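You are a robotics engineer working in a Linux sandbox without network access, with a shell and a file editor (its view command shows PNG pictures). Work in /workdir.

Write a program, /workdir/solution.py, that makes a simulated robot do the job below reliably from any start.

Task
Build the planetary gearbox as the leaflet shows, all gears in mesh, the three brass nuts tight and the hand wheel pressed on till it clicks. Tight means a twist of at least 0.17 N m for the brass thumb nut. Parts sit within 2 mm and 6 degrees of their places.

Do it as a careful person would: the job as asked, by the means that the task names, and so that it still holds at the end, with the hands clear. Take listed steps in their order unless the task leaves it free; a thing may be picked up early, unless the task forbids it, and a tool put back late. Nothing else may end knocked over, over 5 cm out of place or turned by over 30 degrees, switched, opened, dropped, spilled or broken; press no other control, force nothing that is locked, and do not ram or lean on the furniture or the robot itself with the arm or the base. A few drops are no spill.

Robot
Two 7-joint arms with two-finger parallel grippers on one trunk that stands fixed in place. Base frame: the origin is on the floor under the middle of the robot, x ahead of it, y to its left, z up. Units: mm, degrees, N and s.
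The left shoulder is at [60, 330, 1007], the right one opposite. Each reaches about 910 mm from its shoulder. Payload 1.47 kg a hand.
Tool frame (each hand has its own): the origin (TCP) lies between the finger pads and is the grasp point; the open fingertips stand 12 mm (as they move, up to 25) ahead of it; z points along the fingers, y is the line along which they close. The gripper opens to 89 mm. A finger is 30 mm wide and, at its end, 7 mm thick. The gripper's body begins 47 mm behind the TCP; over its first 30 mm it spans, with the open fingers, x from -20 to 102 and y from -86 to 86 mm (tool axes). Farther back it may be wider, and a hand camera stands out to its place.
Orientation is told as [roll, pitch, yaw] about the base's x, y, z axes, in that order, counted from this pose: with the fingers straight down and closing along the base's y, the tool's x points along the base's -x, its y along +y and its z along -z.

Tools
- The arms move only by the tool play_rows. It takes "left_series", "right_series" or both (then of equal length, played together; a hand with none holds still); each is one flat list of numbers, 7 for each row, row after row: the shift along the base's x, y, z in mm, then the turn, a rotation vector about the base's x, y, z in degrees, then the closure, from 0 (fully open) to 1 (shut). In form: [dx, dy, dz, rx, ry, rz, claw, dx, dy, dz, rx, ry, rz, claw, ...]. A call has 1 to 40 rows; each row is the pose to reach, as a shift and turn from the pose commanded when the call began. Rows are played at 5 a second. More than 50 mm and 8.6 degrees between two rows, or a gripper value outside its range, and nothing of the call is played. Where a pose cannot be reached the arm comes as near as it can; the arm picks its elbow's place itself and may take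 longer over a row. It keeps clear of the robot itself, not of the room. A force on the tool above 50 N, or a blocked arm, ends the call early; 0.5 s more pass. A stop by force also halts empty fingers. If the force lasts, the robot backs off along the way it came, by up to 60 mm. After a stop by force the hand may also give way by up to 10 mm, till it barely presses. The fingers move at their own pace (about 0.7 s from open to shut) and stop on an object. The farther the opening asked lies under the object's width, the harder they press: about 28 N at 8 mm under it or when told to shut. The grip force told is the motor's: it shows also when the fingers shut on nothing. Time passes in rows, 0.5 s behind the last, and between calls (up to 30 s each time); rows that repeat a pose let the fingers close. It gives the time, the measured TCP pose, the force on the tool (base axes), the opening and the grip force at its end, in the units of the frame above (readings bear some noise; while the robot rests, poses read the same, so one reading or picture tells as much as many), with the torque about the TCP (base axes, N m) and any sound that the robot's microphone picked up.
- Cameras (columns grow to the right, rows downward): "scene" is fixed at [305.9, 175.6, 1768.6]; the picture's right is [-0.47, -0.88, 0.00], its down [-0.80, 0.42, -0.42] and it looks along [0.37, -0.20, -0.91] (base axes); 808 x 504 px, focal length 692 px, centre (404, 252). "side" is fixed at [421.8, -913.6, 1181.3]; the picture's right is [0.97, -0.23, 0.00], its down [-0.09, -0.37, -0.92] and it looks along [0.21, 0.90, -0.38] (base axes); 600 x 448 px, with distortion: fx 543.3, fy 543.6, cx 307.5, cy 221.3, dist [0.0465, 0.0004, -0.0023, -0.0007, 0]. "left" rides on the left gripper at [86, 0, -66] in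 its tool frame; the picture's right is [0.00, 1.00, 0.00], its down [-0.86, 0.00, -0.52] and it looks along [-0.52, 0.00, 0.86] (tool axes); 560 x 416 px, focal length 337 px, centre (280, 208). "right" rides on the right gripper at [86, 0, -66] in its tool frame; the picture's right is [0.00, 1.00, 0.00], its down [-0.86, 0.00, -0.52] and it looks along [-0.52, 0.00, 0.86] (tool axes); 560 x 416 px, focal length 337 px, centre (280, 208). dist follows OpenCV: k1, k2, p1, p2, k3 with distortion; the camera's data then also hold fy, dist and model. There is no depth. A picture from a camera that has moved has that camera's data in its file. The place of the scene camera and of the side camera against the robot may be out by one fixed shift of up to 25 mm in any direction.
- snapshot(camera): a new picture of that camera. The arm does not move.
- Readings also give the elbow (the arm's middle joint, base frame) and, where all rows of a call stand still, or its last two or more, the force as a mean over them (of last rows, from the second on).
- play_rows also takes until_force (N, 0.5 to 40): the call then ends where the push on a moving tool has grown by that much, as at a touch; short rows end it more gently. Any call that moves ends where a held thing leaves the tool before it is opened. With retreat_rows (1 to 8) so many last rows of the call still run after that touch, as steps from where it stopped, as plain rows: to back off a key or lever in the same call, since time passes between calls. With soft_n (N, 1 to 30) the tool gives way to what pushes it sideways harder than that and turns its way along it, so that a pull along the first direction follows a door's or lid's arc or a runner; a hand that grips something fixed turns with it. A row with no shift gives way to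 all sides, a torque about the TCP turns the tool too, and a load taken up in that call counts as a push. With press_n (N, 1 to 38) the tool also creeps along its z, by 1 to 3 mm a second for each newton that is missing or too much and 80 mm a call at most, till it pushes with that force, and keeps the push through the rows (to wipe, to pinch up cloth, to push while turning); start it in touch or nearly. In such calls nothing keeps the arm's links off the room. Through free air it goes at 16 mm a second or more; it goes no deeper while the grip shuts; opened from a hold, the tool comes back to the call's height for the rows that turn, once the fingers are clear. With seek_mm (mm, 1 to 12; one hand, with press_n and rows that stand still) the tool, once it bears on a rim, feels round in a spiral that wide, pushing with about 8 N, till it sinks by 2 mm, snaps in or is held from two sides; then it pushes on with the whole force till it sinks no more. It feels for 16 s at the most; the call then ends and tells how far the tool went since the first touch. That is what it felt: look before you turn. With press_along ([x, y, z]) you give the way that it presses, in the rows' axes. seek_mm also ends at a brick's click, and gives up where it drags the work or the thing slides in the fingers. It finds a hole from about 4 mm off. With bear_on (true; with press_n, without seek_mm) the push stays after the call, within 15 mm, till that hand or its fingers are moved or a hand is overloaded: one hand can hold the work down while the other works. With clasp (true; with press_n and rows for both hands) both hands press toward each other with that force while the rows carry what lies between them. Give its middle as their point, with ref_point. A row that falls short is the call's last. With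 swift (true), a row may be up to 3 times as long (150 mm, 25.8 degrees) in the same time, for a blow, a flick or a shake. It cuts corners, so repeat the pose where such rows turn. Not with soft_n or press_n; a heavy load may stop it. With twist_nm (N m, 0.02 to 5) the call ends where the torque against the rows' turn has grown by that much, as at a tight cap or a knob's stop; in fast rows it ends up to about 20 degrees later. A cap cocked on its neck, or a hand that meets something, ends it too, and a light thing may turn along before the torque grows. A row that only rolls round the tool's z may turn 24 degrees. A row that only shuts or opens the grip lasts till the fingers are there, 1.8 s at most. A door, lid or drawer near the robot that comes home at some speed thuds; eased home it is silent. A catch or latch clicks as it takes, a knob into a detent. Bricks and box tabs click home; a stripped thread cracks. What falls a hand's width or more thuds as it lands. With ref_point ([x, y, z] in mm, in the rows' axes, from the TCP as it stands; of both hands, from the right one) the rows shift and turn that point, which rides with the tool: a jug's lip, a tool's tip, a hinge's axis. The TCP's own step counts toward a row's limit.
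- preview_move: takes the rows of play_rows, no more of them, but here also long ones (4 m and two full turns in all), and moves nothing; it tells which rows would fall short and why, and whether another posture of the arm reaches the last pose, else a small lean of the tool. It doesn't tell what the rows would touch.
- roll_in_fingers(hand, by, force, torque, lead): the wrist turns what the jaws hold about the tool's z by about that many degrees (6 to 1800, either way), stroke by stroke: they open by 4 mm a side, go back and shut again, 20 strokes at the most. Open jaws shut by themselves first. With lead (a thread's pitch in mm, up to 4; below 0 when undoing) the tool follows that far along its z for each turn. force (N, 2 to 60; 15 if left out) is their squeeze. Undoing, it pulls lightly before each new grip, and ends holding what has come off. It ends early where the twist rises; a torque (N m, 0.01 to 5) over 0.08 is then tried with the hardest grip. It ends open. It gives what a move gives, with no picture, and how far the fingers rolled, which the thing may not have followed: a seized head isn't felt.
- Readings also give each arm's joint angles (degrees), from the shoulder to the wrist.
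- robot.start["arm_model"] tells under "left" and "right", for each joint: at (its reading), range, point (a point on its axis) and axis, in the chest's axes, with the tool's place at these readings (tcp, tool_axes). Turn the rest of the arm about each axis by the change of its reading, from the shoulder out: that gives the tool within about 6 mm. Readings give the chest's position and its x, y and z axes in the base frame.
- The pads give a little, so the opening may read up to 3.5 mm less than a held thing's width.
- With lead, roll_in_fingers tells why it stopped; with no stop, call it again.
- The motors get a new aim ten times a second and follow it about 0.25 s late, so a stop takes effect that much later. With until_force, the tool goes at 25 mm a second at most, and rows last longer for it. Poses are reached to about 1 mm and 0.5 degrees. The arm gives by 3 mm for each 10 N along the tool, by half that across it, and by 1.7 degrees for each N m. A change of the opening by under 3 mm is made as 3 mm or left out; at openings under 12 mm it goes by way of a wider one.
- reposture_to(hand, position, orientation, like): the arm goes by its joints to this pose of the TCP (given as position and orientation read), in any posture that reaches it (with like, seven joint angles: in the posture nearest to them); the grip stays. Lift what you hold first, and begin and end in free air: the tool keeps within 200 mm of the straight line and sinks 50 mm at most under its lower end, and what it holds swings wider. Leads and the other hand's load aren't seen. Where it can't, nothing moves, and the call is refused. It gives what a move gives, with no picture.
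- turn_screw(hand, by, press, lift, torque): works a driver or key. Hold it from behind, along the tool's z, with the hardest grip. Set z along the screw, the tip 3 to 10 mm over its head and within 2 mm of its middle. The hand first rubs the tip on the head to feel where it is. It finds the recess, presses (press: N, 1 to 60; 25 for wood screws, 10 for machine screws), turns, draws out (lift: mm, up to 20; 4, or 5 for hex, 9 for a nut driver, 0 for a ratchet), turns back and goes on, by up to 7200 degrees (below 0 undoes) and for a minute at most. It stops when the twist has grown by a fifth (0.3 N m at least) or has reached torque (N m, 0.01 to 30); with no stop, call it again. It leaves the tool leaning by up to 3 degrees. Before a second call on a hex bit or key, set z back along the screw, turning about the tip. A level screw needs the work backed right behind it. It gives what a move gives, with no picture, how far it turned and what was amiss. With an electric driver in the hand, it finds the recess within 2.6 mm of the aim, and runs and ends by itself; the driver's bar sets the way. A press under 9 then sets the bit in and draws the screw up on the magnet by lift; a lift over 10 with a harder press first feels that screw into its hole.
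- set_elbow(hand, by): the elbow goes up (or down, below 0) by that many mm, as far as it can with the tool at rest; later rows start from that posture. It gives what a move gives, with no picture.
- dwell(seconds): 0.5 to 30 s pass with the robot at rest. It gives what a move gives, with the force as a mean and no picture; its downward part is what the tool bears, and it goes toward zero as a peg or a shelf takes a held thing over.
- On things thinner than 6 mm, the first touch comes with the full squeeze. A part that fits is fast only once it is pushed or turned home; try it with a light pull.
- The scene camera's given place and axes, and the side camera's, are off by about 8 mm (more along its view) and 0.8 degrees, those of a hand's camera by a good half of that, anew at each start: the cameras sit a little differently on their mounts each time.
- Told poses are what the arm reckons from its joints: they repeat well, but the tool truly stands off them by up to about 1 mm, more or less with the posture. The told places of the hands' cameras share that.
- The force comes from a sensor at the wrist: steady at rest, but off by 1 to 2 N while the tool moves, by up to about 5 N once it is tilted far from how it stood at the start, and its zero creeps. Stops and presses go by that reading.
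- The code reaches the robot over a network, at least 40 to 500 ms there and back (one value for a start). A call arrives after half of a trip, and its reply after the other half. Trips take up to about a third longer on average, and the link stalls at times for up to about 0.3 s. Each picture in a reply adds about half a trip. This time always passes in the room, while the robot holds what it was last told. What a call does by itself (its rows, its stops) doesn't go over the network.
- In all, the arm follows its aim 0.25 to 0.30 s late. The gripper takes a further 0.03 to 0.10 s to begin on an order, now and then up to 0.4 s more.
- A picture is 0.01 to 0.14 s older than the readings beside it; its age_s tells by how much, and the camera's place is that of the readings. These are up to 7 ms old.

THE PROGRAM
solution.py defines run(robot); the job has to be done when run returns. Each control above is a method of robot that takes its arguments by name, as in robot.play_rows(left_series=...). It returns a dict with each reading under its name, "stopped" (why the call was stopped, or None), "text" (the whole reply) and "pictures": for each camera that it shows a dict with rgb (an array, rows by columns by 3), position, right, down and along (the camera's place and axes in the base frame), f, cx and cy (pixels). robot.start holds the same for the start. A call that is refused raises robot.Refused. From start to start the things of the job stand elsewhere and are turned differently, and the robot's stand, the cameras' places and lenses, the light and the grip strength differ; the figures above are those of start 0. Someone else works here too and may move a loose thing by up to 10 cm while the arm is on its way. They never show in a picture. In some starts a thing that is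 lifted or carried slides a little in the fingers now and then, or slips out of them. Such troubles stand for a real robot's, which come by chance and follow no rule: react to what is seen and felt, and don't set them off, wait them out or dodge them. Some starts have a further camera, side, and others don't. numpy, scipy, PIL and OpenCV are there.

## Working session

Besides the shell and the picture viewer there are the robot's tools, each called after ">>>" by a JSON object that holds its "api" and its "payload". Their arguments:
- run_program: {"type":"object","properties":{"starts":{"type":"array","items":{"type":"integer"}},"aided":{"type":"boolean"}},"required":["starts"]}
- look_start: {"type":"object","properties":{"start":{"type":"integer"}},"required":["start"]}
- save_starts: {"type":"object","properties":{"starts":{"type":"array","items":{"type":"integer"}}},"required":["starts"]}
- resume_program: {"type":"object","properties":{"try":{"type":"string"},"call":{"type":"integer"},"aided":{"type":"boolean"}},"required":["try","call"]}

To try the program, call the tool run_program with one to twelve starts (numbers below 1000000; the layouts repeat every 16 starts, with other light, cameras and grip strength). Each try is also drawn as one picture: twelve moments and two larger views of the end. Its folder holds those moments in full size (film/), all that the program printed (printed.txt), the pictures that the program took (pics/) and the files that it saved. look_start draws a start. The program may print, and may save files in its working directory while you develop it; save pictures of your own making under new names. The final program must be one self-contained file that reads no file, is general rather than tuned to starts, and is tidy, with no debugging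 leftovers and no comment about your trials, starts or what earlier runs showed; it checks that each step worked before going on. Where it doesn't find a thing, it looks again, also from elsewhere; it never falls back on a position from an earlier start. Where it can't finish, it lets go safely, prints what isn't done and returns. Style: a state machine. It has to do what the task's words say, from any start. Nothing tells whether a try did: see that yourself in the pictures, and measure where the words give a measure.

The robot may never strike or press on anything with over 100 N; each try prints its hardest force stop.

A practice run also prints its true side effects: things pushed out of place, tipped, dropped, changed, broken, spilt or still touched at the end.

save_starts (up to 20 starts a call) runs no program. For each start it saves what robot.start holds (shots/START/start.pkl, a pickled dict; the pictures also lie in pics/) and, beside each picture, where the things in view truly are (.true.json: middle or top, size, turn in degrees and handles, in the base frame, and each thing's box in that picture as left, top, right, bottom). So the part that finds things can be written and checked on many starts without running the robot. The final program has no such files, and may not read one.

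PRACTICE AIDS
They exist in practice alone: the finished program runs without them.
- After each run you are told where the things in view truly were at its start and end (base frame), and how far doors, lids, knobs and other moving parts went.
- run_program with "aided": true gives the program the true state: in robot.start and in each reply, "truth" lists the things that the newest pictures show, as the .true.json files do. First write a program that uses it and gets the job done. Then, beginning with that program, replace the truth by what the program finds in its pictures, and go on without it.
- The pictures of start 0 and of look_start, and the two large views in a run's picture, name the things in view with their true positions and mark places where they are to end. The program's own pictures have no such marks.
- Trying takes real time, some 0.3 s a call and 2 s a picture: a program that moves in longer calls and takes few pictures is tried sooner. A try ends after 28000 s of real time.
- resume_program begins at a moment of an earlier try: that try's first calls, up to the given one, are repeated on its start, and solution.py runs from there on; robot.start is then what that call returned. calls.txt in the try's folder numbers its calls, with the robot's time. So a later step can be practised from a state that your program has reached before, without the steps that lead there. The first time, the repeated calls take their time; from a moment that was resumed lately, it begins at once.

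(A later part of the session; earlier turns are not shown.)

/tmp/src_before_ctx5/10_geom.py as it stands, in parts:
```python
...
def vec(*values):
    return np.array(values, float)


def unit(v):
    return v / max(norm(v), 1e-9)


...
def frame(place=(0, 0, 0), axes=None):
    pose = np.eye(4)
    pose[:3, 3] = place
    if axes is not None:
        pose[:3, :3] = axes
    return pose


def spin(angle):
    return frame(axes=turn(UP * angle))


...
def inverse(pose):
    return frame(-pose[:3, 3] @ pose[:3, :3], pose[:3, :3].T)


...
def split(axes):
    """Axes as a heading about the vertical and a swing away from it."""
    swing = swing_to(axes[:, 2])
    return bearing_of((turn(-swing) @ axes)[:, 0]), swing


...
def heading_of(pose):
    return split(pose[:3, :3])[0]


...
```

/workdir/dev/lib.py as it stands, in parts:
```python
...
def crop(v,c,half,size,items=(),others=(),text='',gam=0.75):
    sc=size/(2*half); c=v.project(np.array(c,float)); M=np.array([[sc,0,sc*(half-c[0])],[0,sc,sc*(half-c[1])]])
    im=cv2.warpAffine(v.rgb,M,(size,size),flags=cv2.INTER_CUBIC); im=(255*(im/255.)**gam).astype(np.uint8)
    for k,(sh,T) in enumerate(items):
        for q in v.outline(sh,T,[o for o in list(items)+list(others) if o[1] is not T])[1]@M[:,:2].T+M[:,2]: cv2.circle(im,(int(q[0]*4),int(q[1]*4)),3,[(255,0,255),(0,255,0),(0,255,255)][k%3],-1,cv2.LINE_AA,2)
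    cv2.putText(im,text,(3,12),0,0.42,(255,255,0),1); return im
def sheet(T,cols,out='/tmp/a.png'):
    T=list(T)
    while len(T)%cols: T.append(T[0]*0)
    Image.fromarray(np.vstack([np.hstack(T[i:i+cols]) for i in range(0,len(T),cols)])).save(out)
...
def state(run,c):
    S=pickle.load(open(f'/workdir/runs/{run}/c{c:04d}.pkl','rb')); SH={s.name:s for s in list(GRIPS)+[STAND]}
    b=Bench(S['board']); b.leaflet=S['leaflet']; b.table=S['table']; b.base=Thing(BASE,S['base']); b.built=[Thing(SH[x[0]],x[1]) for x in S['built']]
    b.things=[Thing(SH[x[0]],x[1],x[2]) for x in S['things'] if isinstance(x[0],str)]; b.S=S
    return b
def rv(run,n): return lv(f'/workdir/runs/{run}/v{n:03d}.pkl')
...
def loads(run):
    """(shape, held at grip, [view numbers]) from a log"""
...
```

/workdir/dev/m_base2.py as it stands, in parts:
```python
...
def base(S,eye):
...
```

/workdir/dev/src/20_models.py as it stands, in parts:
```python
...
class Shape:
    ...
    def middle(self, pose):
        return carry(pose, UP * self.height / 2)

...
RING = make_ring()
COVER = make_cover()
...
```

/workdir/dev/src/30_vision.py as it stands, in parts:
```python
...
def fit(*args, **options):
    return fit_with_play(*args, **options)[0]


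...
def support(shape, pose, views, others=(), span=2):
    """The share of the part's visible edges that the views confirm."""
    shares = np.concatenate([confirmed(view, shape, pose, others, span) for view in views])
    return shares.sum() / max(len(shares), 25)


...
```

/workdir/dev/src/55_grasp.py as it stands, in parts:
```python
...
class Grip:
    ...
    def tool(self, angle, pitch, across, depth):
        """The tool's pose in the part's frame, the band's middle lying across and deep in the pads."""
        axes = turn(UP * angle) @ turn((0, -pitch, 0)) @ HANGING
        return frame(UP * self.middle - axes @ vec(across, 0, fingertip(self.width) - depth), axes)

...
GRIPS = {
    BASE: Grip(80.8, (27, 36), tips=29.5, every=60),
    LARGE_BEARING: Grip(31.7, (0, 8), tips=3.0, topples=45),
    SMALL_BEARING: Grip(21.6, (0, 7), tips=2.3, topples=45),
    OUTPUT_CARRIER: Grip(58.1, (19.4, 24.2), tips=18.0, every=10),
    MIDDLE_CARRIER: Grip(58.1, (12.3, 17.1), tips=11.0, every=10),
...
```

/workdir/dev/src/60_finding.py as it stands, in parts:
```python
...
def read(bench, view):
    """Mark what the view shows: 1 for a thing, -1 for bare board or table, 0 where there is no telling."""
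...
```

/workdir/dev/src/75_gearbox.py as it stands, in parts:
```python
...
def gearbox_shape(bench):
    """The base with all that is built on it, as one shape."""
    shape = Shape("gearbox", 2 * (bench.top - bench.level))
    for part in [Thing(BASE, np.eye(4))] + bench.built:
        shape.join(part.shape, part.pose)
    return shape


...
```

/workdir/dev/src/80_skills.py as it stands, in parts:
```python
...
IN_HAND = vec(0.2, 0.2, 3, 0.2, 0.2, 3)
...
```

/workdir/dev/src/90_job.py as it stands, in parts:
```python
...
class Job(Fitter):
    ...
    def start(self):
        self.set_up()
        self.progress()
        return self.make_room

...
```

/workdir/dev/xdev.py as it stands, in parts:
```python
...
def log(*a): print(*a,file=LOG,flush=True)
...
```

```bash
cd /workdir; grep -n "^TROUBLE" runs/022_start46/log.txt; X='settled|  box|  held' W=170 dev/lg 022_start46 260 420 | sed -e "s/{'stops so far.*//" -e 's/stopped in row.*changed/touch/' | grep -v '^ \[' | head -120
```

```text
257:TROUBLE fit_part the planet does not go in [15, 6]
CHECK 265 t694 check middle carrier
 float v86 [0.2 0.3]h-0.4
 SEATED middle carrier v86 [-0.1 1. 1.4] h-0.5 t0.5 s0.89 f0.99 d0.9
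 float v86 [0.2 0.3]h-0.4
CHECK 269 t699 choose planet
 inspect planet v88 [683.28 204.22 753.6] h12.5 t0.0
CHECK 275 t716 fetch planet
 grip planet left g24.0 F[-0.2 0. 0.6] [-0.08 -0. 29.14] p0.0 r0.0 h15.0
CHECK 281 t729 fit_part planet
 lowered 1.0 lat [-0.4 -0.3] mouth [0.3 0.4] 0.0 F [-0.3 0.4 2.5]
CHECK 292 t756 check planet
 float v95 [0.2 -0.1]h-0.2 [-11.4 18.7]c0.7/0.6
 SEATED planet v95 [-0. 0.1 2.4] h-0.6 t1.5 s0.71 f0.73 d0.2
 float v95 [0.2 -0.1]h0.0 [-10.6 18.6]c0.6/0.8
CHECK 296 t760 choose planet
 inspect planet v97 [554.69 230.49 753.6] h10.2 t0.0
CHECK 300 t770 fetch planet
 grip planet left g24.0 F[0.2 0.2 0.8] [0.27 -0.02 29.44] p-0.1 r0.2 h15.1
CHECK 306 t790 fit_part planet
 lowered 1.5 lat [0.2 -0.9] mouth [0.2 -0.1] 0.0 F [0. -0.2 3.1]
CHECK 317 t817 check planet
 float v104 [0.5 0.1]h0.3 [-10.7 18.3]c0.3/0.8 [-11. -19.]c0.4/0.2
 SEATED planet v104 [0.2 -0.6 3.4] h0.2 t1.3 s0.74 f0.88 d0.6
 float v104 [0.6 0.3]h18.0 [-11.6 18.3]c1.2/1.2 [-11. -19.]c0.3/0.2
CHECK 321 t823 choose planet
 inspect planet v106 [583.35 296.11 739.6] h18.2 t0.0
CHECK 325 t833 fetch planet
 grip planet left g24.0 F[-0.1 -0.1 0.3] [-0.15 0.02 29.64] p0.0 r-0.2 h15.3
CHECK 331 t848 fit_part planet
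 !stop t860.1 p[643. -42. 853.74] F[0.7 -0.3 3.] M[-0.01, -0.03, 0.02] g24.0/24.2 touch
 lowered 10.1 lat [0.7 7.7] mouth [-0.4 7.] 0.0 F [0.7 -0.3 3.]
 !stop t870.7 p[643.5 -42.6 853.64] F[0.4 0.1 2.8] M[-0.03, -0.04, 0.01] g24.0/24.1 touch
 lowered 10.0 lat [1.2 7.1] mouth [0.5 7.] 0.0 F [0.4 0.1 2.8]
 !stop t881.2 p[641.3 -42.2 853.74] F[0.5 -0.4 2.7] M[-0.02, -0.06, 0.01] g24.0/24.2 touch
 lowered 10.1 lat [-1.1 7.9] mouth [-1.3 7.] 0.0 F [0.5 -0.4 2.7]
 !stop t888.5 p[642.4 -43.4 853.64] F[0.7 0. 2.9] M[-0.02, -0.02, 0.01] g24.0/24.1 touch
 lowered 10.0 lat [0.1 6.3] mouth [-0.4 6.2] 0.0 F [0.7 0. 2.9]
 !stop t898.9 p[642.8 -42.1 853.64] F[0.3 0.1 1.6] M[-0.02, 0.01, 0.0] g24.0/23.7 touch
 lowered 10.0 lat [0.5 7.6] mouth [-0.4 7.8] 0.0 F [0.3 0.1 1.6]
 !stop t909.4 p[643.6 -42.2 853.74] F[0.7 -0.1 2.5] M[-0.01, 0.0, 0.01] g24.0/24.0 touch
 lowered 10.1 lat [1.2 7.6] mouth [1.4 7.] 0.0 F [0.7 -0.1 2.5]
 !stop t916.6 p[640.6 -42.6 853.64] F[0.3 -0.2 2.3] M[-0.04, -0.09, 0.01] g24.0/23.8 touch
 lowered 10.0 lat [-1.8 7.2] mouth [-2.2 7.] 0.0 F [0.3 -0.2 2.3]
 !stop t927.5 p[642.1 -43.7 853.64] F[-0.1 -0.1 1.1] M[0.01, 0.0, 0.0] g24.0/23.3 touch
 lowered 10.0 lat [-0.2 6.4] mouth [-0.4 7.] 0.0 F [-0.1 -0.1 1.1]
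TROUBLE fit_part the planet does not go in [15, 6]
CHECK 364 t930 recover planet
 !stop t937.4 p[606.8 96.8 783.24] F[0. 0.1 0.6] M[-0.02, -0.01, 0.01] g24.0/23.9 touch
CHECK 378 t960 review planet
 float v114 [-0.3 1.2]h3.7 [-12.2 19.7]c2.1/1.3 [-9.8 -18.3]c0.7/1.2
CHECK 380 t965 choose planet
 inspect planet v116 [606.75 97.1 753.6] h-7.2 t0.0
CHECK 385 t981 fetch planet
 grip planet right g24.0 F[0.6 -0.1 -0.2] [-0.15 -0.02 28.98] p0.1 r0.2 h-45.1
CHECK 392 t1011 fit_part planet
 lowered 1.0 lat [0.3 0.7] mouth [-0.3 2.6] 0.0 F [0.4 0.4 2.6]
CHECK 401 t1030 check planet
 float v123 [-10.8 19.6]c0.8/0.5 [-10.3 -18.3]c-0.1/0.2 [22.1 0.6]c0.9/0.7
 SEATED planet v123 [0.9 0.8 3.1] h-0.1 t3.0 s0.69 f0.92 d0.3
 float v123 [-10.8 19.6]c0.7/0.5 [-10.3 -18.4]c-0.0/0.3 [22.1 0.6]c0.8/0.6
CHECK 405 t1036 mesh_planets ring
 float v125 [-10.6 19.6]c1.0/0.6 [-10.6 -18.4]c-0.1/0.2 [21.9 0.3]c0.3/0.3
 float v127 [-11.7 18.5]c1.0/0.9 [-10.6 -18.7]c0.3/0.4 [21.5 0.5]c0.5/0.6
 float v129 [-11. 19.2]c0.3/0.2 [-10.8 -18.6]c0.1/0.2 [21.6 0.3]c0.2/0.3
```

```bash
cd /workdir; f(){ n=$(grep -n "$2" runs/022_start$1/log.txt | head -1 | cut -d: -f1); sed -n "$((n-$3)),$((n+$4))p" runs/022_start$1/log.txt | grep -v -E "settled|^       " | sed -e 's/  */ /g' -e 's/stopped in row.*changed/touch/' | cut -c1-150; echo; }; f 34 "planet is not in the hand" 4 10; f 39 "ring does not show" 6 14; f 33 "ring is no longer" 3 8; f 39 "nut is no longer" 2 10
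```

```text
 float v47 [-0.1 -0.1]h0.8
CHECK 140 t419 choose planet
 inspect planet v49 [ 600.65 -104.36 753.9 ] h-22.2 t0.0
CHECK 144 t428 fetch planet
TROUBLE fetch the planet is not in the hand [0, 50]
CHECK 148 t445 recover planet
 box [51] [634.5 35.14 753.92] h-0.1 t0.0 0.82
CHECK 159 t479 review planet
 box [54] [634.56 35.08 754.01] h-0.1 t0.0 0.77
 float v54 [-0. -0.2]h0.7
CHECK 162 t492 choose planet
 inspect planet v56 [643.61 -54.62 753.9 ] h14.7 t0.0
CHECK 167 t510 fetch planet
 grip planet left g23.9 F[0.7 0.4 0.2] [ 0.21 0.04 28.52] p-0.4 r-0.4 h75.1
 held0 v58 [ 0.32 -0.09 28.55] p-0.4 r-0.4 h74.7 0.59

CHECK 456 t1219 choose ring
 inspect ring v145 [774.96 275.82 748.72] h-179.9 t11.0
CHECK 461 t1236 fetch ring
 grip ring left g81.5 F[0.5 0.4 0.5] [-5.34 -0. 20.56] p5.1 r0.0 h119.9
 held0 v147 [-5.22 0.44 20.34] p5.5 r-0.1 h120.0 0.60
CHECK 467 t1253 fit_part ring
TROUBLE fit_part the ring does not show in the hand as it should [6, 13]
CHECK 469 t1259 recover ring
 !stop t1268.7 p[638.5 166.7 775.68] F[0. 0.2 0.3] M[-0.05, 0.08, -0.03] g81.2/27.6 touch 
 box [149] [616.56 -76.69 753.73] h-0.1 t0.0 0.70
CHECK 483 t1294 review ring
 box [152] [616.74 -76.55 753.84] h-0.0 t0.0 0.66
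 float v152 [-10.9 19.2]c1.0/0.8 [-11. -18.7]c0.0/0.3 [21.9 -0.3]c0.4/0.3
CHECK 485 t1299 mesh_planets ring
 box [153] [616.63 -76.63 754.35] h-0.1 t0.0 0.55
 box [154] [616.78 -76.66 753.78] h-0.1 t0.0 0.67
 float v154 [-10.8 19.3]c1.3/1.0 [-11. -18.7]c0.2/0.2 [21.9 -0.3]c0.5/0.4
 box [155] [616.81 -76.59 754.22] h-0.0 t0.0 0.55

 inspect ring v76 [803.61 30.5 753.5 ] h57.6 t0.0
CHECK 227 t606 plan_move ring
CHECK 227 t606 move_part ring
TROUBLE move_part the ring is no longer where it was [5, 26]
CHECK 231 t628 recover ring
 box [78] [622.64 32.8 753.63] h0.6 t0.0 0.69
CHECK 240 t652 review ring
 box [81] [623. 32.57 753.95] h0.6 t0.0 0.64
 float v81 [21.7 -0.6]c0.6/0.6 [-10.7 18.7]c0.0/0.1 [-10.8 -19.2]c0.8/0.6
CHECK 242 t657 mesh_planets ring
 box [82] [622.4 32.87 753.74] h0.6 t0.0 0.66

 inspect nut v219 [ 533.75 -361.59 739.8 ] h0.3 t0.0
CHECK 708 t2088 fetch nut
TROUBLE fetch the nut is no longer where it was [-2, -4]
CHECK 710 t2093 recover nut
 box [221] [616.43 -76.36 753.87] h0.4 t0.0 0.72
CHECK 718 t2110 review nut
CHECK 718 t2110 choose nut
 inspect nut v225 [ 531.23 -312.8 739.8 ] h-0.3 t0.0
CHECK 722 t2118 fetch nut
 grip nut right g23.9 F[ 0.7 1.2 -0.3] [-0.84 0.02 31.35] p0.0 r-0.2 h0.3
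 held0 v227 [-1.03 -0.1 31.32] p0.0 r-0.2 h0.3 0.77
CHECK 728 t2127 fit_part nut
 !stop t2130.2 p[ 589.6 -207.3 830.15] F[ 0.6 1.1 -0.4] M[-0.17, 0.09, -0.02] g13.7/0.1 stopped in row 9 (right hand): the held thing left the tool; 
```

```bash
cd /workdir; cat dev/src/60_finding.py
```

```text
# ---------------------------------------------------------------- finding things

# Colours are log ratios of red and of blue to green, counted from those of the board; shadows hardly change them.
WOOD = vec(0.33, -0.28)
GREY = vec(0.16, 0.04)
HUES = {"teal": 180, "blue": 135, "yellow": -76, "orange": -37, "red": -2}
TINTS = {
    RING: ("teal",), OUTPUT_CARRIER: ("blue",), MIDDLE_CARRIER: ("yellow",), NUT: ("yellow", "grey"),
    PLANET: ("orange",), WHEEL: ("red",), BASE: ("grey",), COVER: ("grey",), STAND: ("grey",),
    LARGE_BEARING: ("grey",), SUN: ("grey",), SMALL_BEARING: ("grey", "red"), SPACER: ("grey",),
}
SHINY = (LARGE_BEARING, SMALL_BEARING, SUN)


def disc(radius):
    return cv2.getStructuringElement(cv2.MORPH_ELLIPSE, (2 * int(round(radius)) + 1,) * 2)


def opened(mask, radius):
    return cv2.morphologyEx(mask.astype(np.uint8), cv2.MORPH_OPEN, disc(radius))


def length(image):
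    return np.hypot(image[..., 0], image[..., 1])


def wood_colour(light, chroma):
    """The commonest colour among the brighter pixels of a wide picture."""
    colours = chroma[light > np.median(light)]
    counts, *edges = np.histogram2d(*colours.T, bins=50, range=[(-1, 1), (-1.4, 0.6)])
    peak = np.unravel_index(cv2.GaussianBlur(counts, (0, 0), 1).argmax(), counts.shape)
    guess = vec(edges[0][peak[0]], edges[1][peak[1]]) + 0.02
    return np.median(colours[norm(colours - guess, axis=1) < 0.1], 0)


def find_board(view):
    """The pose of the board's top in a wide picture; its known length tells how far below the camera it is."""
    light, chroma = view.colours()
    wood = wood_colour(light, chroma)
    brightness = np.median(light[length(chroma - wood) < 0.08])
    green = (length(chroma - wood + WOOD) < 0.14) & (light > brightness - 0.9)
    count, labels, stats, _ = cv2.connectedComponentsWithStats(opened(green, 3))
    for label in 1 + np.argsort(-stats[1:, cv2.CC_STAT_AREA])[:3]:
        spots = view.on_level(np.argwhere(labels == label)[:, ::-1], view.eye[2] - 1000)
        corners = cv2.boxPoints(cv2.minAreaRect(spots[:, :2].astype(np.float32)))
        short, long = sorted((corners[1] - corners[0], corners[2] - corners[1]), key=norm)
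        middle = view.eye + (vec(*corners.mean(0), spots[0, 2]) - view.eye) * 2 * BOARD_HALF[1] / norm(long)
        if abs(norm(short) / norm(long) - BOARD_HALF[0] / BOARD_HALF[1]) < 0.05:
            pose = frame(middle, join(wrap(bearing_of(short), 180)))
            pose = fit(BOARD, pose, [view], vec(30, 30, 30, 0.01, 0.01, 5), spans=(5, 4, 3, 2))
            if support(BOARD, pose, [view]) > 0.3:
                return pose
    return None


def find_leaflet(view, board):
    """The leaflet's pose, from the step between paper and wood along its lower edge and its sides."""
    light, chroma = view.colours()
    paper = np.clip(length(chroma - wood_colour(light, chroma)) / 0.2, 0, 1).astype(np.float32)
    half = LEAFLET_SIZE[0] / 2
    border = [(0, y, 0, 0, 1) for y in np.linspace(-half + 8, half - 8, 24)]
    border += [(0, side * half, z, -side, 0) for z in np.linspace(10, 130, 8) for side in (1, -1)]
    border = np.array(border)
    inward = np.c_[0 * border[:, 0], border[:, 3:]] * 5
    places = carry(board, np.array([(BOARD_HALF[0] + x, y, -BOARD_THICKNESS)
                                    for x in range(5, 160, 4) for y in range(-240, 241, 5)]))
    best = (-1, None)
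    for heading in np.arange(-26, 26.1, 2) + heading_of(board):
        axes = turn(UP * heading) @ turn((0, LEAFLET_LEAN, 0))
        inner, outer = (view.lookup(paper, places[:, None] + (border[:, :3] + way) @ axes.T)
                        for way in (inward, -inward))
        step = (inner - outer).mean(1)
        if step.max() > best[0]:
            best = (step.max(), frame(places[step.argmax()], axes))
    return fit(LEAFLET, best[1], [view], vec(5, 5, 0.01, 0.01, 0.01, 1), spans=(3, 2, 2))


def read(bench, view):
    """Mark what the view shows: 1 for a thing, -1 for bare board or table, 0 where there is no telling."""
    to_board = inverse(bench.board)
    eye = carry(to_board, view.eye).astype(np.float32)
    rays = (view.rays(view.pixels()) @ to_board[:3, :3].T).astype(np.float32)
    top, foot = (eye[:2] + rays[..., :2] * (z - eye[2]) / np.minimum(rays[..., 2:], -0.05)
                 for z in (0, -BOARD_THICKNESS))
    fringe = 1.5 + 1.5 / view.scale(view.on_level(view.centre, bench.level))
    depth, foot_depth = (np.minimum(*np.moveaxis(BOARD_HALF - abs(spots), -1, 0)) for spots in (top, foot))
    on_board, on_table = depth > fringe, depth < -fringe
    view.on_side = ~on_board & (foot_depth > -fringe)
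    clear = ~masked_off(bench, view)
    view.known = clear & (on_board | cv2.inRange(foot, *map(tuple, bench.table)).astype(bool))
    chroma, light, wood = against_background(view, view.known & on_board, view.known & on_table & ~view.on_side)
    along = chroma @ wood / (wood @ wood)
    from_board = np.maximum(length(chroma) / 0.09, light / 0.6)
    from_wood = length(chroma - np.clip(along, 0.9, 1.35)[..., None] * wood) / 0.19
    from_either = length(chroma - np.clip(along, 0, 1.5)[..., None] * wood) / 0.2
    apart = np.where(on_board, from_board, np.where(on_table, from_wood, from_either))
    usual = cv2.medianBlur(cv2.resize(light, None, fx=1 / 12, fy=1 / 12, interpolation=cv2.INTER_AREA), 5)
    dimness = cv2.resize(np.clip(usual, -0.6, 0.3), light.shape[::-1]) - light
    apart = np.maximum(apart, dimness / np.where(view.on_side, 1.8, 1.05))
    view.foreground = np.clip(4 * (apart - 1), np.clip(4 * dimness - 1.5, -1, -0.1), 1).astype(np.float32) * view.known
    view.wooden = np.where(clear, np.where((from_wood < 1) & (light > -1), 1, -1), 0).astype(np.int8)
    offset = chroma - GREY.astype(np.float32)
    nearest = np.argmax([offset @ polar(1, angle)[:2].astype(np.float32) for angle in HUES.values()], 0)
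    view.tints = np.where(length(offset) > 0.3, nearest, len(HUES)).astype(np.uint8)
    view.likeness = {}


def tinted(view, tint):
    return (view.tints == [*HUES, "grey"].index(tint)).view(np.uint8)


def against_background(view, on_board, on_table):
    """The view's colours and brightness counted from the bare board's, and the colour of the wood."""
    light, chroma = view.colours()
    areas = [area[::3, ::3] for area in (on_board, on_table)]
    board, wood = (np.median(chroma[::3, ::3][area], 0) if area.sum() > 400 else None for area in areas)
    if board is None:
        board = 0 * WOOD if wood is None else wood - WOOD
    if wood is None or norm(wood - board - WOOD) > 0.2:
        wood = board + WOOD
    lights = light[::3, ::3][areas[0] | areas[1]]
    brightness = np.percentile(lights, 60) if len(lights) else np.median(light)
    return chroma - np.float32(board), light - np.float32(brightness), np.float32(wood - board)


def table_around(bench, views):
    """How far the table's top goes on before and beside the board, as far as that matters."""
    table = bench.table.copy()
    for end, axis in ((0, 0), (0, 1), (1, 1)):
        away = np.arange(8, 170.0)
        local = np.full((len(away), 60, 3), -BOARD_THICKNESS)
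        local[..., axis] = (2 * end - 1) * (BOARD_HALF[axis] + away[:, None])
        local[..., 1 - axis] = np.linspace(-1, 1, 60) * BOARD_HALF[1 - axis]
        votes = sum(view.lookup(np.float32(view.wooden), carry(bench.board, local)).sum(1) for view in views)
        table[end, axis] = local[max(np.cumsum(votes).argmax() - 2, 0), 0, axis]
    return table


def masked_off(bench, view):
    """The pixels taken up by the hand, the leaflet and the prop behind it."""
    coarse = view.pixels(4)
    rays = view.rays(coarse.reshape(-1, 2))
    to_sheet = inverse(bench.leaflet)
    eye, local = carry(to_sheet, view.eye), rays @ to_sheet[:3, :3].T
    spot = eye - local * eye[0] / np.maximum(local[:, :1], 1e-3)
    mask = (abs(spot[:, 1:] - (0, LEAFLET_SIZE[1] / 2)) < LEAFLET_SIZE / 2 + 9).all(1)
    foot = carry(inverse(level_pose(bench.leaflet)), view.on_level(coarse.reshape(-1, 2), bench.leaflet[2, 3]))
    mask |= (foot[:, 0] > 0) & (abs(foot[:, 1]) < LEAFLET_SIZE[0] / 2 + 12 + foot[:, 0])
    mask |= view.behind_fingers(view.eye + 400 * rays, margin=2.5)
    mask = mask.reshape(coarse.shape[:2]).astype(np.float32)
    return cv2.resize(mask, view.rgb.shape[1::-1]) > 0.2


def likeness(view, shape):
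    """The foreground, where it has the colour of a part. Bright steel mirrors the ground, so that counts less."""
    key = TINTS[shape], shape in SHINY
    if key not in view.likeness:
        matching = np.any([tinted(view, tint) for tint in TINTS[shape]], 0)
        values = np.where(matching | (view.foreground < 0), view.foreground, -0.15 * view.foreground)
        view.likeness = {key: np.maximum(values, -0.4 if shape in SHINY else -1)}
    return view.likeness[key]


def cell_of(shape):
    return max(0.7, shape.size / 16)


def square_grid(count):
    steps = np.arange(-count, count + 1.0)
    return np.stack(np.meshgrid(steps, steps), -1)


def facing_plane(view, place):
    """Two directions across the line of sight to a place."""
    sight = unit(place - view.eye)
    across = unit(np.cross(view.axes[:, 1], sight))
    return np.array([across, np.cross(sight, across)])


def silhouette(view, shape, pose, points):
    """Which of the points lie on a line of sight through the part."""
    to_part = inverse(pose)
    beyond = carry(to_part, view.eye + 2 * (points.reshape(-1, 3) - view.eye))
    return shape.hides(beyond, carry(to_part, view.eye), margin=0.3).reshape(points.shape[:-1])


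def likely_poses(shape, near, reach, views, attitudes, levels):
    """For each attitude the resting pose whose silhouettes cover most of the part's colour, the best first."""
    step = cell_of(shape)
    inner = int(shape.size / step) + 2
    outer = int((reach + 25) / step)
    shifts = square_grid(int(reach / step)).reshape(-1, 2) * step
    shifts = np.c_[shifts, 0 * shifts[:, 0]][norm(shifts, axis=1) <= reach]
    levels, patches = levels(near + shifts, shape.radius), []
    for view in views:
        basis = facing_plane(view, near)
        patch = view.lookup(likeness(view, shape), near + square_grid(inner + outer) @ basis * step)
        patches.append((view, basis, patch, near + square_grid(inner) @ basis * step))
    found = []
    for axes in attitudes:
        pose = frame(near - axes[:, 2] * shape.height / 2, axes)
        lowest = shape.lowest(pose)
        moves = np.vstack([shifts[where] + UP * (level - lowest) for level, where in levels])
        total = np.zeros(len(moves))
        for view, basis, patch, plane in patches:
            cover = cv2.matchTemplate(patch, silhouette(view, shape, pose, plane).astype(np.float32), cv2.TM_CCORR)
            sight = near - view.eye
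            cells = moves @ basis.T / step / (1 + moves @ sight / (sight @ sight))[:, None]
            columns, rows = np.clip(np.round(cells).astype(int) + outer, 0, 2 * outer).T
            total += cover[rows, columns]
        found.append((total.max(), shifted(pose, moves[total.argmax()])))
    return [pose for _, pose in sorted(found, key=lambda item: -item[0])]


def best_heading(shape, pose, views, others, span=2):
    if not shape.period:
        return pose
    step = np.degrees(0.7 * span / views[0].scale(pose[:3, 3]) / min(shape.radius, 50))
    turns = np.linspace(0, shape.period, int(np.ceil(shape.period / step)), endpoint=False)
    return max((pose @ spin(angle) for angle in turns), key=lambda p: support(shape, p, views, others, span))


class Match:
    """A part fitted to the views from a rough pose, and rated by how well they bear it out."""

    def __init__(self, shape, pose, views, others, slack, spans):
        self.shape = shape
        self.pose, seen = fit_with_play(shape, pose, views, slack, spans, others)
        shares = np.concatenate([confirmed(view, shape, pose, others) for pose, view in zip(seen, views)])
        self.support = shares.sum() / max(len(shares), 25)
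        evidence = max((shares - 0.25).sum() / len(views), 1)
        self.discord = max(norm((pose - self.pose)[:3, 3]) for pose in seen)
        values, in_colour = np.concatenate([coverage(shape, pose, view) for pose, view in zip(seen, views)], 1)
        self.fill = values.sum() / max(np.maximum(abs(values), 0.2).sum(), 1)
        self.area = np.maximum(values, 0).sum() * cell_of(shape) ** 2 / len(views)
        self.coloured = in_colour.sum() > 0.06 * (values > 0).sum()
        self.standing = tilt_of(self.pose) < 0.1
        self.merit = (0.6 * self.support + 0.25 * np.log(evidence) + 0.15 * self.fill + 0.2 * np.log(max(self.area, 1))
                      - 0.05 * max(self.discord - 1, 0) + 0.09 * self.standing)

    @property
    def likely(self):
        return self.support > 0.4 and self.fill > 0.15 and self.coloured and self.discord < 5

    @property
    def sure(self):
        return self.likely and self.support > 0.56 and self.fill > 0.3


def coverage(shape, pose, view):
    """The likeness within a part's silhouette, and where that shows the part's main tint."""
    step, middle = cell_of(shape), shape.middle(pose)
    plane = middle + square_grid(int(shape.size / step) + 2) @ facing_plane(view, middle) * step
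    values, in_colour = (view.lookup(image, plane) for image in (likeness(view, shape), tinted(view, TINTS[shape][0])))
    return np.array([values, in_colour * (values > 0)])[:, silhouette(view, shape, pose, plane)]


def settled(bench, shape, pose, views, others):
    """The match for a pose that is nearly right; a part that stands on the board or the table stands level."""
    slack = vec(6, 6, 4 if len(views) > 1 else 0.2, 6, 6, 20)
    match = Match(shape, pose, views, others, slack, (4, 3, 2, 2))
    if shape.reversible and tilt_of(match.pose) > 90:
        match.pose = shape.reversed(match.pose)
    middle = shape.middle(match.pose)
    floor = float(bench.floor(middle))
    if tilt_of(match.pose) < 12 and abs(middle[2] - shape.height / 2 - floor) < 4.5:
        upright = level_pose(shifted(match.pose, middle - match.pose[:3, 3]))
        upright[2, 3] = floor
        standing = Match(shape, upright, views, others, vec(6, 6, 0.001, 0.001, 0.001, 20), (4, 3, 2, 2))
        feet = carry(standing.pose, shape.skin[shape.skin[:, 2] < BOARD_THICKNESS - 1])
        if standing.support > match.support - 0.06 and bench.floor(feet + (middle - feet) * 0.1).max() <= floor:
            return standing
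    return match


def refine(bench, shape, pose, views, others):
    """The match for a rough pose. One view alone cannot tell a part's height."""
    slack = vec(6, 6, 4 if len(views) > 1 else 0.2, 6, 6, 20)
    wide = int(np.clip(3 * views[0].scale(pose[:3, 3]), 3, 8))
    pose = best_heading(shape, pose, views, others, wide)
    pose, seen = fit_with_play(shape, pose, views, slack, (wide, wide, 4, 3), others)
    return settled(bench, shape, pose @ inverse(seen[0]) @ best_heading(shape, seen[0], views[:1], others), views, others)


def flat_attitudes(shape):
    return [np.eye(3)] + ([] if shape.reversible else [turn((180, 0, 0))])


def leaning_attitudes(shape):
    tilts = (8, 16, 26) if shape.radius > 45 else range(15, 91 if shape.reversible else 151, 15)
    return [turn(polar(tilt, way)) for tilt in tilts for way in range(0, 360, 20)]


def search(bench, shape, near, reach, views, attitudes, without=None):
    """The best match of a part lying near a place in one of the attitudes."""
    poses = []
    for pose in likely_poses(shape, near, reach, views, attitudes, bench.levels):
        apart = all(angle_between(pose[:3, 2], other[:3, 2]) > 300 / shape.size for other in poses)
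        if len(poses) < 5 and apart:
            poses.append(pose)
    others = bench.blockers(near, without)
    return max((refine(bench, shape, pose, views, others) for pose in poses), key=lambda match: match.merit)


def polish(bench, match, views, without=None):
    """Shake a match out of the false fits that look-alike edges offer."""
    shape, random = match.shape, np.random.default_rng(0)
    others = bench.blockers(shape.middle(match.pose), without)
    since_better = 0
    while since_better < (8 if match.sure else 20) and match.support < 0.8:
        step = random.normal(size=6) * np.repeat((1.6, 130 / shape.size), 3)
        other = refine(bench, shape, nudged(match.pose, shape.middle(match.pose), np.eye(3), step), views, others)
        since_better = 0 if other.merit > match.merit + 0.015 else since_better + 1
        match = max(match, other, key=lambda match: match.merit)
    return match


def views_of(bench, place, radius, views, without=None):
    """Up to three views that show a place well, from sides that differ."""
    points = place + np.array([polar(radius, angle, z) for angle in range(0, 360, 45) for z in (-6, 10)])
    others = [item for item in bench.blockers(place, without) if norm((item[1][:3, 3] - place)[:2]) > radius + 10]
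    rated = [(view.shows(points, others).mean(), view) for view in views]
    rated = [(share ** 4 * unit(view.eye - place)[2] / norm(view.eye - place), view)
             for share, view in rated if share > 0.6]
    chosen = []
    for _, view in sorted(rated, key=lambda item: -item[0]):
        if len(chosen) < 3 and all(angle_between(view.eye - place, other.eye - place) > 12 for other in chosen):
            chosen.append(view)
    return chosen


def stamp(mask, view, thing):
    """Mark the pixels that a thing accounts for."""
    points = carry(thing.pose, thing.shape.skin)
    radius = (3.5 + thing.doubt) * view.scale(thing.middle)
    pixels = view.project(points)
    pixels = pixels[((pixels > -radius) & (pixels < view.size + radius)).all(1)]
    for x, y in np.unique(np.round(pixels / 2).astype(int), axis=0) * 2:
        cv2.circle(mask, (int(x), int(y)), int(radius + 1.5), 1, -1)


class Blob:
    """A patch of one colour that nothing known accounts for."""

    def __init__(self, bench, view, tint, mask):
        self.view, self.tint, self.where = view, tint, np.nonzero(mask)
        pixels = np.argwhere(mask)[:, ::-1]
        self.spots = view.on_level(pixels, float(bench.floor(view.on_level(pixels.mean(0), bench.level))) + 9)
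        self.place = self.spots.mean(0)
        self.radius = norm(self.spots - self.place, axis=1).max()
        self.area = len(pixels) / view.scale(self.place) ** 2
        self.cut = view.known[cv2.dilate(mask.astype(np.uint8), disc(2)) > 0].mean() < 0.98 or (
            (pixels.min(0) < 2) | (pixels.max(0) > view.size - 3)).any()


def blobs_in(bench, view, explained):
    scale = view.scale(view.on_level(view.centre, bench.level))
    fresh = (view.foreground > 0) & (explained == 0)
    found = []
    for tint in [*HUES, "grey"]:
        mask = cv2.morphologyEx(tinted(view, tint) * fresh, cv2.MORPH_CLOSE, disc(1.2 * scale))
        count, labels, stats, _ = cv2.connectedComponentsWithStats(opened(mask, 1.6 * scale))
        found += [Blob(bench, view, tint, labels == k) for k in range(1, count) if stats[k, 4] > 45 * scale ** 2]
    return [blob for blob in found if blob.area > 55 and view.on_side[blob.where].mean() < 0.8]


def identify(bench, blob, views):
    """The best match of any part that a blob may belong to."""
    shapes = [shape for shape, tints in TINTS.items()
              if blob.tint in tints and shape is not BASE and blob.area > 0.3 * shape.radius ** 2]
    if not shapes:
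        return None
    views = views_of(bench, blob.place, min(blob.radius, 45), views) or [blob.view]
    matches = []
    for attitudes in (flat_attitudes, leaning_attitudes):
        for shape in shapes:
            reach = min(abs(blob.radius - shape.radius), 30) + shape.height / 3 + 9
            matches.append(search(bench, shape, blob.place, reach, views, attitudes(shape)))
        matches.sort(key=lambda match: -match.merit - match.coloured)
        if matches[0].sure and matches[0].standing and matches[0].area > 0.7 * blob.area:
            return matches[0]
    matches = [polish(bench, match, views) for match in matches[:3] if match.merit > matches[0].merit - 0.4]
    return max((match for match in matches if match.likely), key=lambda match: match.merit, default=None)


def clutter(bench, blob):
    """A stand-in for something that is no part of the job, to keep the hands off it."""
    shape = Shape("clutter", min(1.5 * blob.radius, 45))
    outline = np.unique(np.round((blob.spots - blob.place)[:, :2] / 4), axis=0) * 4
    shape.skin = np.array([(x, y, z) for x, y in outline for z in np.linspace(2, shape.height, 5)])
    return Thing(shape, frame(blob.place - UP * 9), doubt=2.0)


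def still_there(bench, thing, views):
    """Whether the views leave room for a thing where it was; two of them also correct its pose."""
    views = views_of(bench, thing.middle, min(thing.shape.radius, 45), views, thing)
    if not views or thing.shape not in TINTS:
        return not views
    if len(views) == 1:
        return coverage(thing.shape, thing.pose, views[0])[0].sum() >= 0
    match = settled(bench, thing.shape, thing.pose, views, bench.blockers(thing.middle, thing))
    if match.sure:
        thing.pose, thing.doubt = match.pose, 0.0
    return match.sure


def examine(bench, thing, views):
    """Make sure of how a part lies, from close views of it."""
    shape = thing.shape
    match = settled(bench, shape, thing.pose, views, bench.blockers(thing.middle, thing))
    if not (match.standing and match.support > 0.7):
        rivals = [search(bench, shape, thing.middle, 8, views, attitudes(shape), thing)
                  for attitudes in (flat_attitudes, leaning_attitudes)]
        match = polish(bench, max([match] + rivals, key=lambda match: match.merit), views, thing)
    thing.pose = match.pose
    return match.sure


def changes(view, before, level):
    """Where a view differs from an earlier one from about the same place, as a foreground."""
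    earlier = before.lookup(before.tone, view.on_level(view.pixels(), level))
    earlier *= np.median(view.tone / np.maximum(earlier, 1), (0, 1))
    excess = np.maximum(cv2.erode(earlier, disc(1)) - view.tone, view.tone - cv2.dilate(earlier, disc(1)))
    return np.clip(excess.max(2) / 5 - 1, -0.5, 1)


def update(bench, views, near=UP, reach=np.inf):
    """Bring the loose things within some reach of a place up to date with what the views show."""
    bench.things = [thing for thing in bench.things
                    if norm((thing.middle - near)[:2]) > reach or still_there(bench, thing, views)]
    explained = {view: np.zeros_like(view.tints) for view in views}
    for view, thing in itertools.product(views, bench.around()):
        stamp(explained[view], view, thing)
    blobs = [blob for view in views for blob in blobs_in(bench, view, explained[view])
             if norm((blob.place - near)[:2]) < reach + 20]
    unknown = []
    for blob in sorted(blobs, key=lambda blob: (blob.cut, blob.tint == "grey", -blob.area)):
        if (explained[blob.view][blob.where] > 0).mean() > 0.5:
            continue
        if sum(norm(other.place - blob.place) < 15 for other in unknown) > 1:
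            continue
        match = identify(bench, blob, views)
        if match and not bench.overlaps(match.shape, match.pose):
            thing = bench.add(match.shape, match.pose)
            for view in views:
                stamp(explained[view], view, thing)
        else:
            unknown.append(blob)
    for blob in unknown:
        votes = [view.lookup(view.foreground * (1 - explained[view]), blob.spots[None, ::3]).mean() for view in views]
        if blob.area > 120 and sum(vote > 0.3 for vote in votes) > 1 and sum(votes) > 0:
            bench.things.append(clutter(bench, blob))
            for view in views:
                stamp(explained[view], view, bench.things[-1])
```

```bash
cd /workdir; dev/py <<'E'
T=[]
run='022_start39'
L=[l for l in loads(run) if l[0] is RING][-2]
for n in (147,148):
    v=rv(run,n); P=v.tool@L[1]; T.append(crop(v,RING.middle(P),200,500,[(RING,P)],text=f'39 v{n} {support(RING,P,[v]):.2f}'))
run='022_start38'
b=state(run,498); v=rv(run,170)
L=[l for l in loads(run) if l[0] is COVER][0]
P=fit(COVER,v.tool@L[1],[v],IN_HAND); G=gearbox_shape(b); B=fit(G,b.base.pose,[v],vec(4,4,.3,.001,.001,3),others=[(COVER,P)])
T.append(crop(v,COVER.middle(P),200,500,[(COVER,P),(G,B)],text='38 v170'))
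sheet(T,3)
E
```

```text
(no output)
```

View /tmp/a.png

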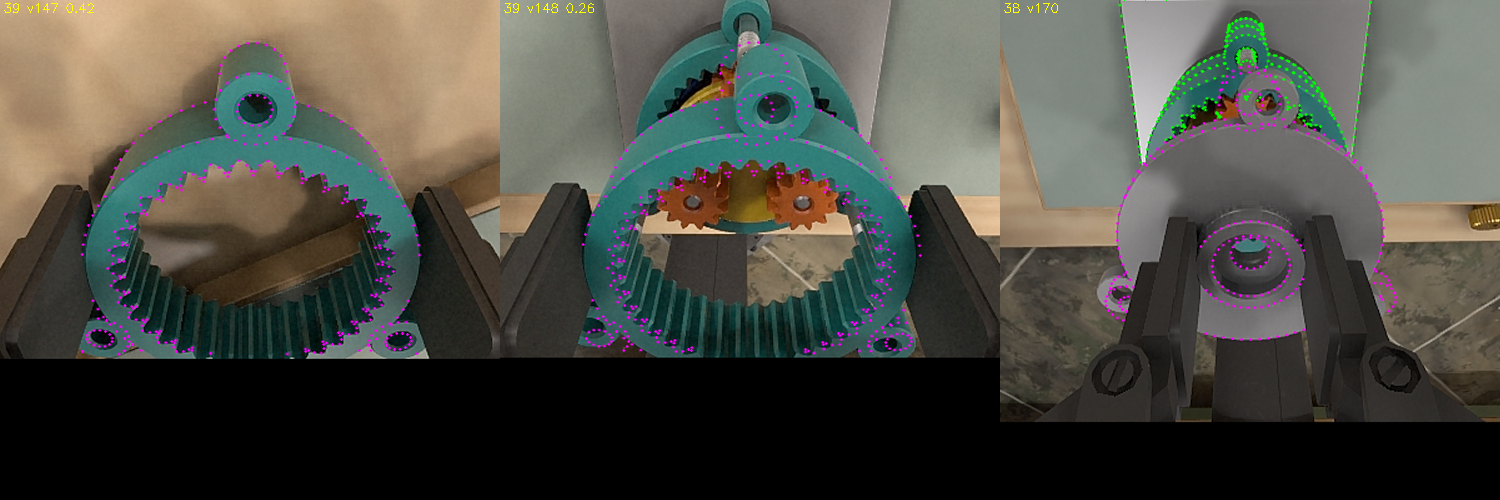

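```bash
cd /workdir; cat dev/src/30_vision.py | sed -n 95,205p; cat dev/sub.py; grep -n "period" dev/src/20_models.py
```

```text
        before, here, after = slope[:, :-2], slope[:, 1:-1], slope[:, 2:]
        peak = (here > before) & (here >= after) & (here > 3)
        offset = steps[2:-2] + 0.25 * (before - after) / np.minimum(before - 2 * here + after, -1e-6)
        merit = np.where(peak, np.minimum(here, 25) * np.exp(-0.5 * (offset / (0.6 * span)) ** 2), 0)
        rows, best = np.arange(len(pixels)), merit.argmax(1)
        found = merit[rows, best] > 0
        return np.where(found, offset[rows, best], 0), np.where(found, np.minimum(here[rows, best], 20) / 20, 0)

    def pixel_gradient(self, points, normals):
        """How each point's pixel moves along its normal as the point moves in space."""
        local = (points - self.eye) @ self.axes
        depth = local[:, 2:]
        return (self.focal / depth * np.c_[normals, -(normals * local[:, :2]).sum(1)[:, None] / depth]) @ self.axes.T


FREE = vec(30, 30, 30, 60, 60, 60)
LEVEL = vec(30, 30, 0.3, 0.1, 0.1, 60)


def nudged(pose, pivot, basis, step):
    """The pose shifted and turned about a pivot by a step given in the basis' axes."""
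    rotation = turn(basis @ step[3:])
    return frame(pivot + basis @ step[:3] + rotation @ (pose[:3, 3] - pivot), rotation @ pose[:3, :3])


def edge_equations(view, shape, pose, others, span):
    """Visible edge points with the rate, offset and weight of each one's pull."""
    points, pixels, normals = view.outline(shape, pose, others)
    if not len(points):
        return points, points, np.zeros(0), np.zeros(0)
    return (points, view.pixel_gradient(points, normals)) + view.nearest_edges(pixels, normals, span)


def robust_step(rates, offsets, weights, span, slack, drift):
    """Least squares step with far edges played down, held back by a prior."""
    step = np.zeros(len(slack))
    prior = 1 / slack ** 2
    for scale in (0.5 * span, 0.3 * span, 0.2 * span):
        weighted = rates * (weights / (1 + ((offsets - rates @ step) / scale) ** 2))[:, None]
        step = np.linalg.solve(weighted.T @ rates + np.diag(prior), weighted.T @ offsets - prior * drift)
    return step


def fit_with_play(shape, pose, views, slack=FREE, spans=(6, 4, 3, 2, 2), others=(), basis=np.eye(3), play=0.6):
    """Pull a part's pose onto the edges in the views. The slack is its freedom in the basis' axes.

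    Each view may be out by some play; the part as each one sees it is returned too.
    """
    count = len(views)
    slack = np.r_[slack, np.full(2 * count, play if count > 1 else 1e-3)]
    drift = np.zeros(len(slack))
    for span in spans:
        pivot, found = shape.middle(pose), []
        for k, view in enumerate(views):
            shift = view.axes[:, :2] @ drift[6 + 2 * k:8 + 2 * k]
            points, rates, offsets, weights = edge_equations(view, shape, shifted(pose, shift), others, span)
            own = np.kron(np.eye(count)[k], rates @ view.axes[:, :2])
            rates = np.c_[rates @ basis, np.radians(np.cross(points - pivot - shift, rates) @ basis), own]
            found.append((rates, offsets, weights))
        step = robust_step(*(np.concatenate(column) for column in zip(*found)), span, slack, drift)
        pose, drift = nudged(pose, pivot, basis, step[:6]), drift + step
    return pose, [shifted(pose, view.axes[:, :2] @ shift) for view, shift in zip(views, drift[6:].reshape(-1, 2))]


def fit(*args, **options):
    return fit_with_play(*args, **options)[0]


def confirmed(view, shape, pose, others=(), span=2):
    """For each visible edge point of the part, how well the view confirms it, from 0 to 1."""
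    _, pixels, normals = view.outline(shape, pose, others)
    if not len(pixels):
        return np.zeros(0)
    offset, weight = view.nearest_edges(pixels, normals, span)
    return np.minimum(1, 3 * weight) * np.exp(-(offset / (0.45 * span)) ** 2) / view.clarity


def support(shape, pose, views, others=(), span=2):
    """The share of the part's visible edges that the views confirm."""
    shares = np.concatenate([confirmed(view, shape, pose, others, span) for view in views])
    return shares.sum() / max(len(shares), 25)


def sighting_equations(view, pose, pixels):
    """Like edge_equations, but toward the pixels at which the base's points are known to show."""
    points = np.repeat(carry(pose, BASE.points), 2, 0)
    normals = np.tile(np.eye(2), (len(pixels), 1))
    offsets = (pixels - view.project(points[::2])).ravel()
    return points, view.pixel_gradient(points, normals), offsets, np.full(len(points), 0.2)


def calibrate(views, sightings, pose, level_known):
    """Fit the base's pose and the hand camera's true mount together, from the base as seen in each view."""
    slack = vec(30, 30, 0.001 if level_known else 30, 0.001, 0.001, 30, 6, 6, 6, 1, 1, 1)
    shown = [view.project(carry(sighting, BASE.points)) for view, sighting in zip(views, sightings)]
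    mount, drift = np.eye(4), np.zeros(12)
    for span in (60, 30, 15, 6, 4, 3, 2, 2, 2):
        found = []
        for view, pixels in zip(views, shown):
            view.remount(mount)
            points, rates, offsets, weights = (sighting_equations(view, pose, pixels) if span > 10
                                               else edge_equations(view, BASE, pose, (), span))
            rates = np.c_[rates, np.radians(np.cross(points - pose[:3, 3], rates)),
                          -rates @ view.axes, -np.radians(np.cross(points - view.eye, rates) @ view.axes)]
            found.append((rates, offsets, weights))
        step = robust_step(*(np.concatenate(column) for column in zip(*found)), span, slack, drift)
        pose, drift = nudged(pose, pose[:3, 3], np.eye(3), step[:6]), drift + step
        mount = mount @ frame(step[6:9], turn(step[9:]))
    for view in views:
        view.remount(mount)
    return pose, mount
import os
def sub(f,a,b):
    f=[os.path.join('/workdir/dev/src',x) for x in os.listdir('/workdir/dev/src') if x.startswith(str(f))][0]
    s=open(f).read(); assert s.count(a)==1,(f,a[:60],s.count(a)); open(f,'w').write(s.replace(a,b))
20:    def __init__(self, name, height, period=None, reversible=False):
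23:        self.period = period
131:    shape = Shape("base", 85.0, period=360)
184:    shape = Shape(name, height, period=120)
201:    shape = Shape("planet", 11.0, period=TOOTH_PITCH, reversible=True)
209:    shape = Shape("input sun", 49.0, period=TOOTH_PITCH)
227:    shape = Shape("ring", 18.0, period=120, reversible=True)
239:    shape = Shape("cover", 15.0, period=120)
270:    shape = Shape("hand wheel", 19.5, period=TOOTH_PITCH)
```

```bash
cd /workdir; cat > dev/t_twist.py <<'E'
exec(open('/workdir/dev/lib.py').read())
def parse(m):
    p,r,h=map(float,m[1:]); z=unit(vec(np.tan(np.radians(p)),np.tan(np.radians(r)),-1)); x=vec(np.cos(np.radians(h)),-np.sin(np.radians(h)),0); x=unit(x-z*(x@z))
    return frame(np.array(m[0].split(),float),np.c_[x,np.cross(z,x),z])
SH={s.name:s for s in GRIPS}
t0=time.time(); N=0
for run in sys.argv[1:]:
    out=[]
    for l in open(f'/workdir/runs/{run}/log.txt'):
        m=re.match(r'\s+grip (.*?) (left|right) g',l)
        if m: out.append([SH[m.group(1)],None,[]])
        m=re.match(r'\s+held0 v(\d+) \[([-\d\. ]+)\] p([-\d.]+) r([-\d.]+) h([-\d.]+)',l)
        if m: out[-1][1]=parse(m.groups()[1:]); out[-1].append(int(m.group(1)))
        m=re.match(r'\s+held v(\d+)',l)
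        if m: out[-1][2].append(int(m.group(1)))
        if 'does not show in the hand' in l: out[-1][2].append(out[-1][3]+1)
    for sh,held,vs,*_ in out:
        if not sh.period or not vs: continue
        v=rv(run,vs[0]); start=v.tool@held; R=[]
        for tw in (0,-4,4,-8,8,-12,12):
            P=fit(sh,start@spin(tw),[v],IN_HAND); R.append((support(sh,P,[v]),heading_of(inverse(start)@P))); N+=1
        b=max(R)
        if abs(b[1])>2 : print(run,sh.name,vs[0],'s0 %.2f/%.1f best %.2f/%.1f'%(*R[0],*b))
print(N,time.time()-t0)
E
python3 dev/t_twist.py 022_start{33,34,37,38,39,40,41,42,43,46,47} 021_start36
```

```text
022_start33 input sun 144 s0 0.62/-5.7 best 0.63/-6.5
022_start38 cover 168 s0 0.44/0.4 best 0.57/-5.4
022_start39 ring 148 s0 0.30/0.4 best 0.54/-4.8
022_start40 input sun 162 s0 0.57/1.8 best 0.66/6.4
022_start41 output carrier 43 s0 0.62/-0.9 best 0.67/-5.9
022_start46 output carrier 39 s0 0.50/-2.5 best 0.51/-2.6
022_start46 input sun 150 s0 0.57/1.2 best 0.59/3.2
022_start47 middle carrier 94 s0 0.84/3.2 best 0.85/3.1
1106 9.271890878677368
```

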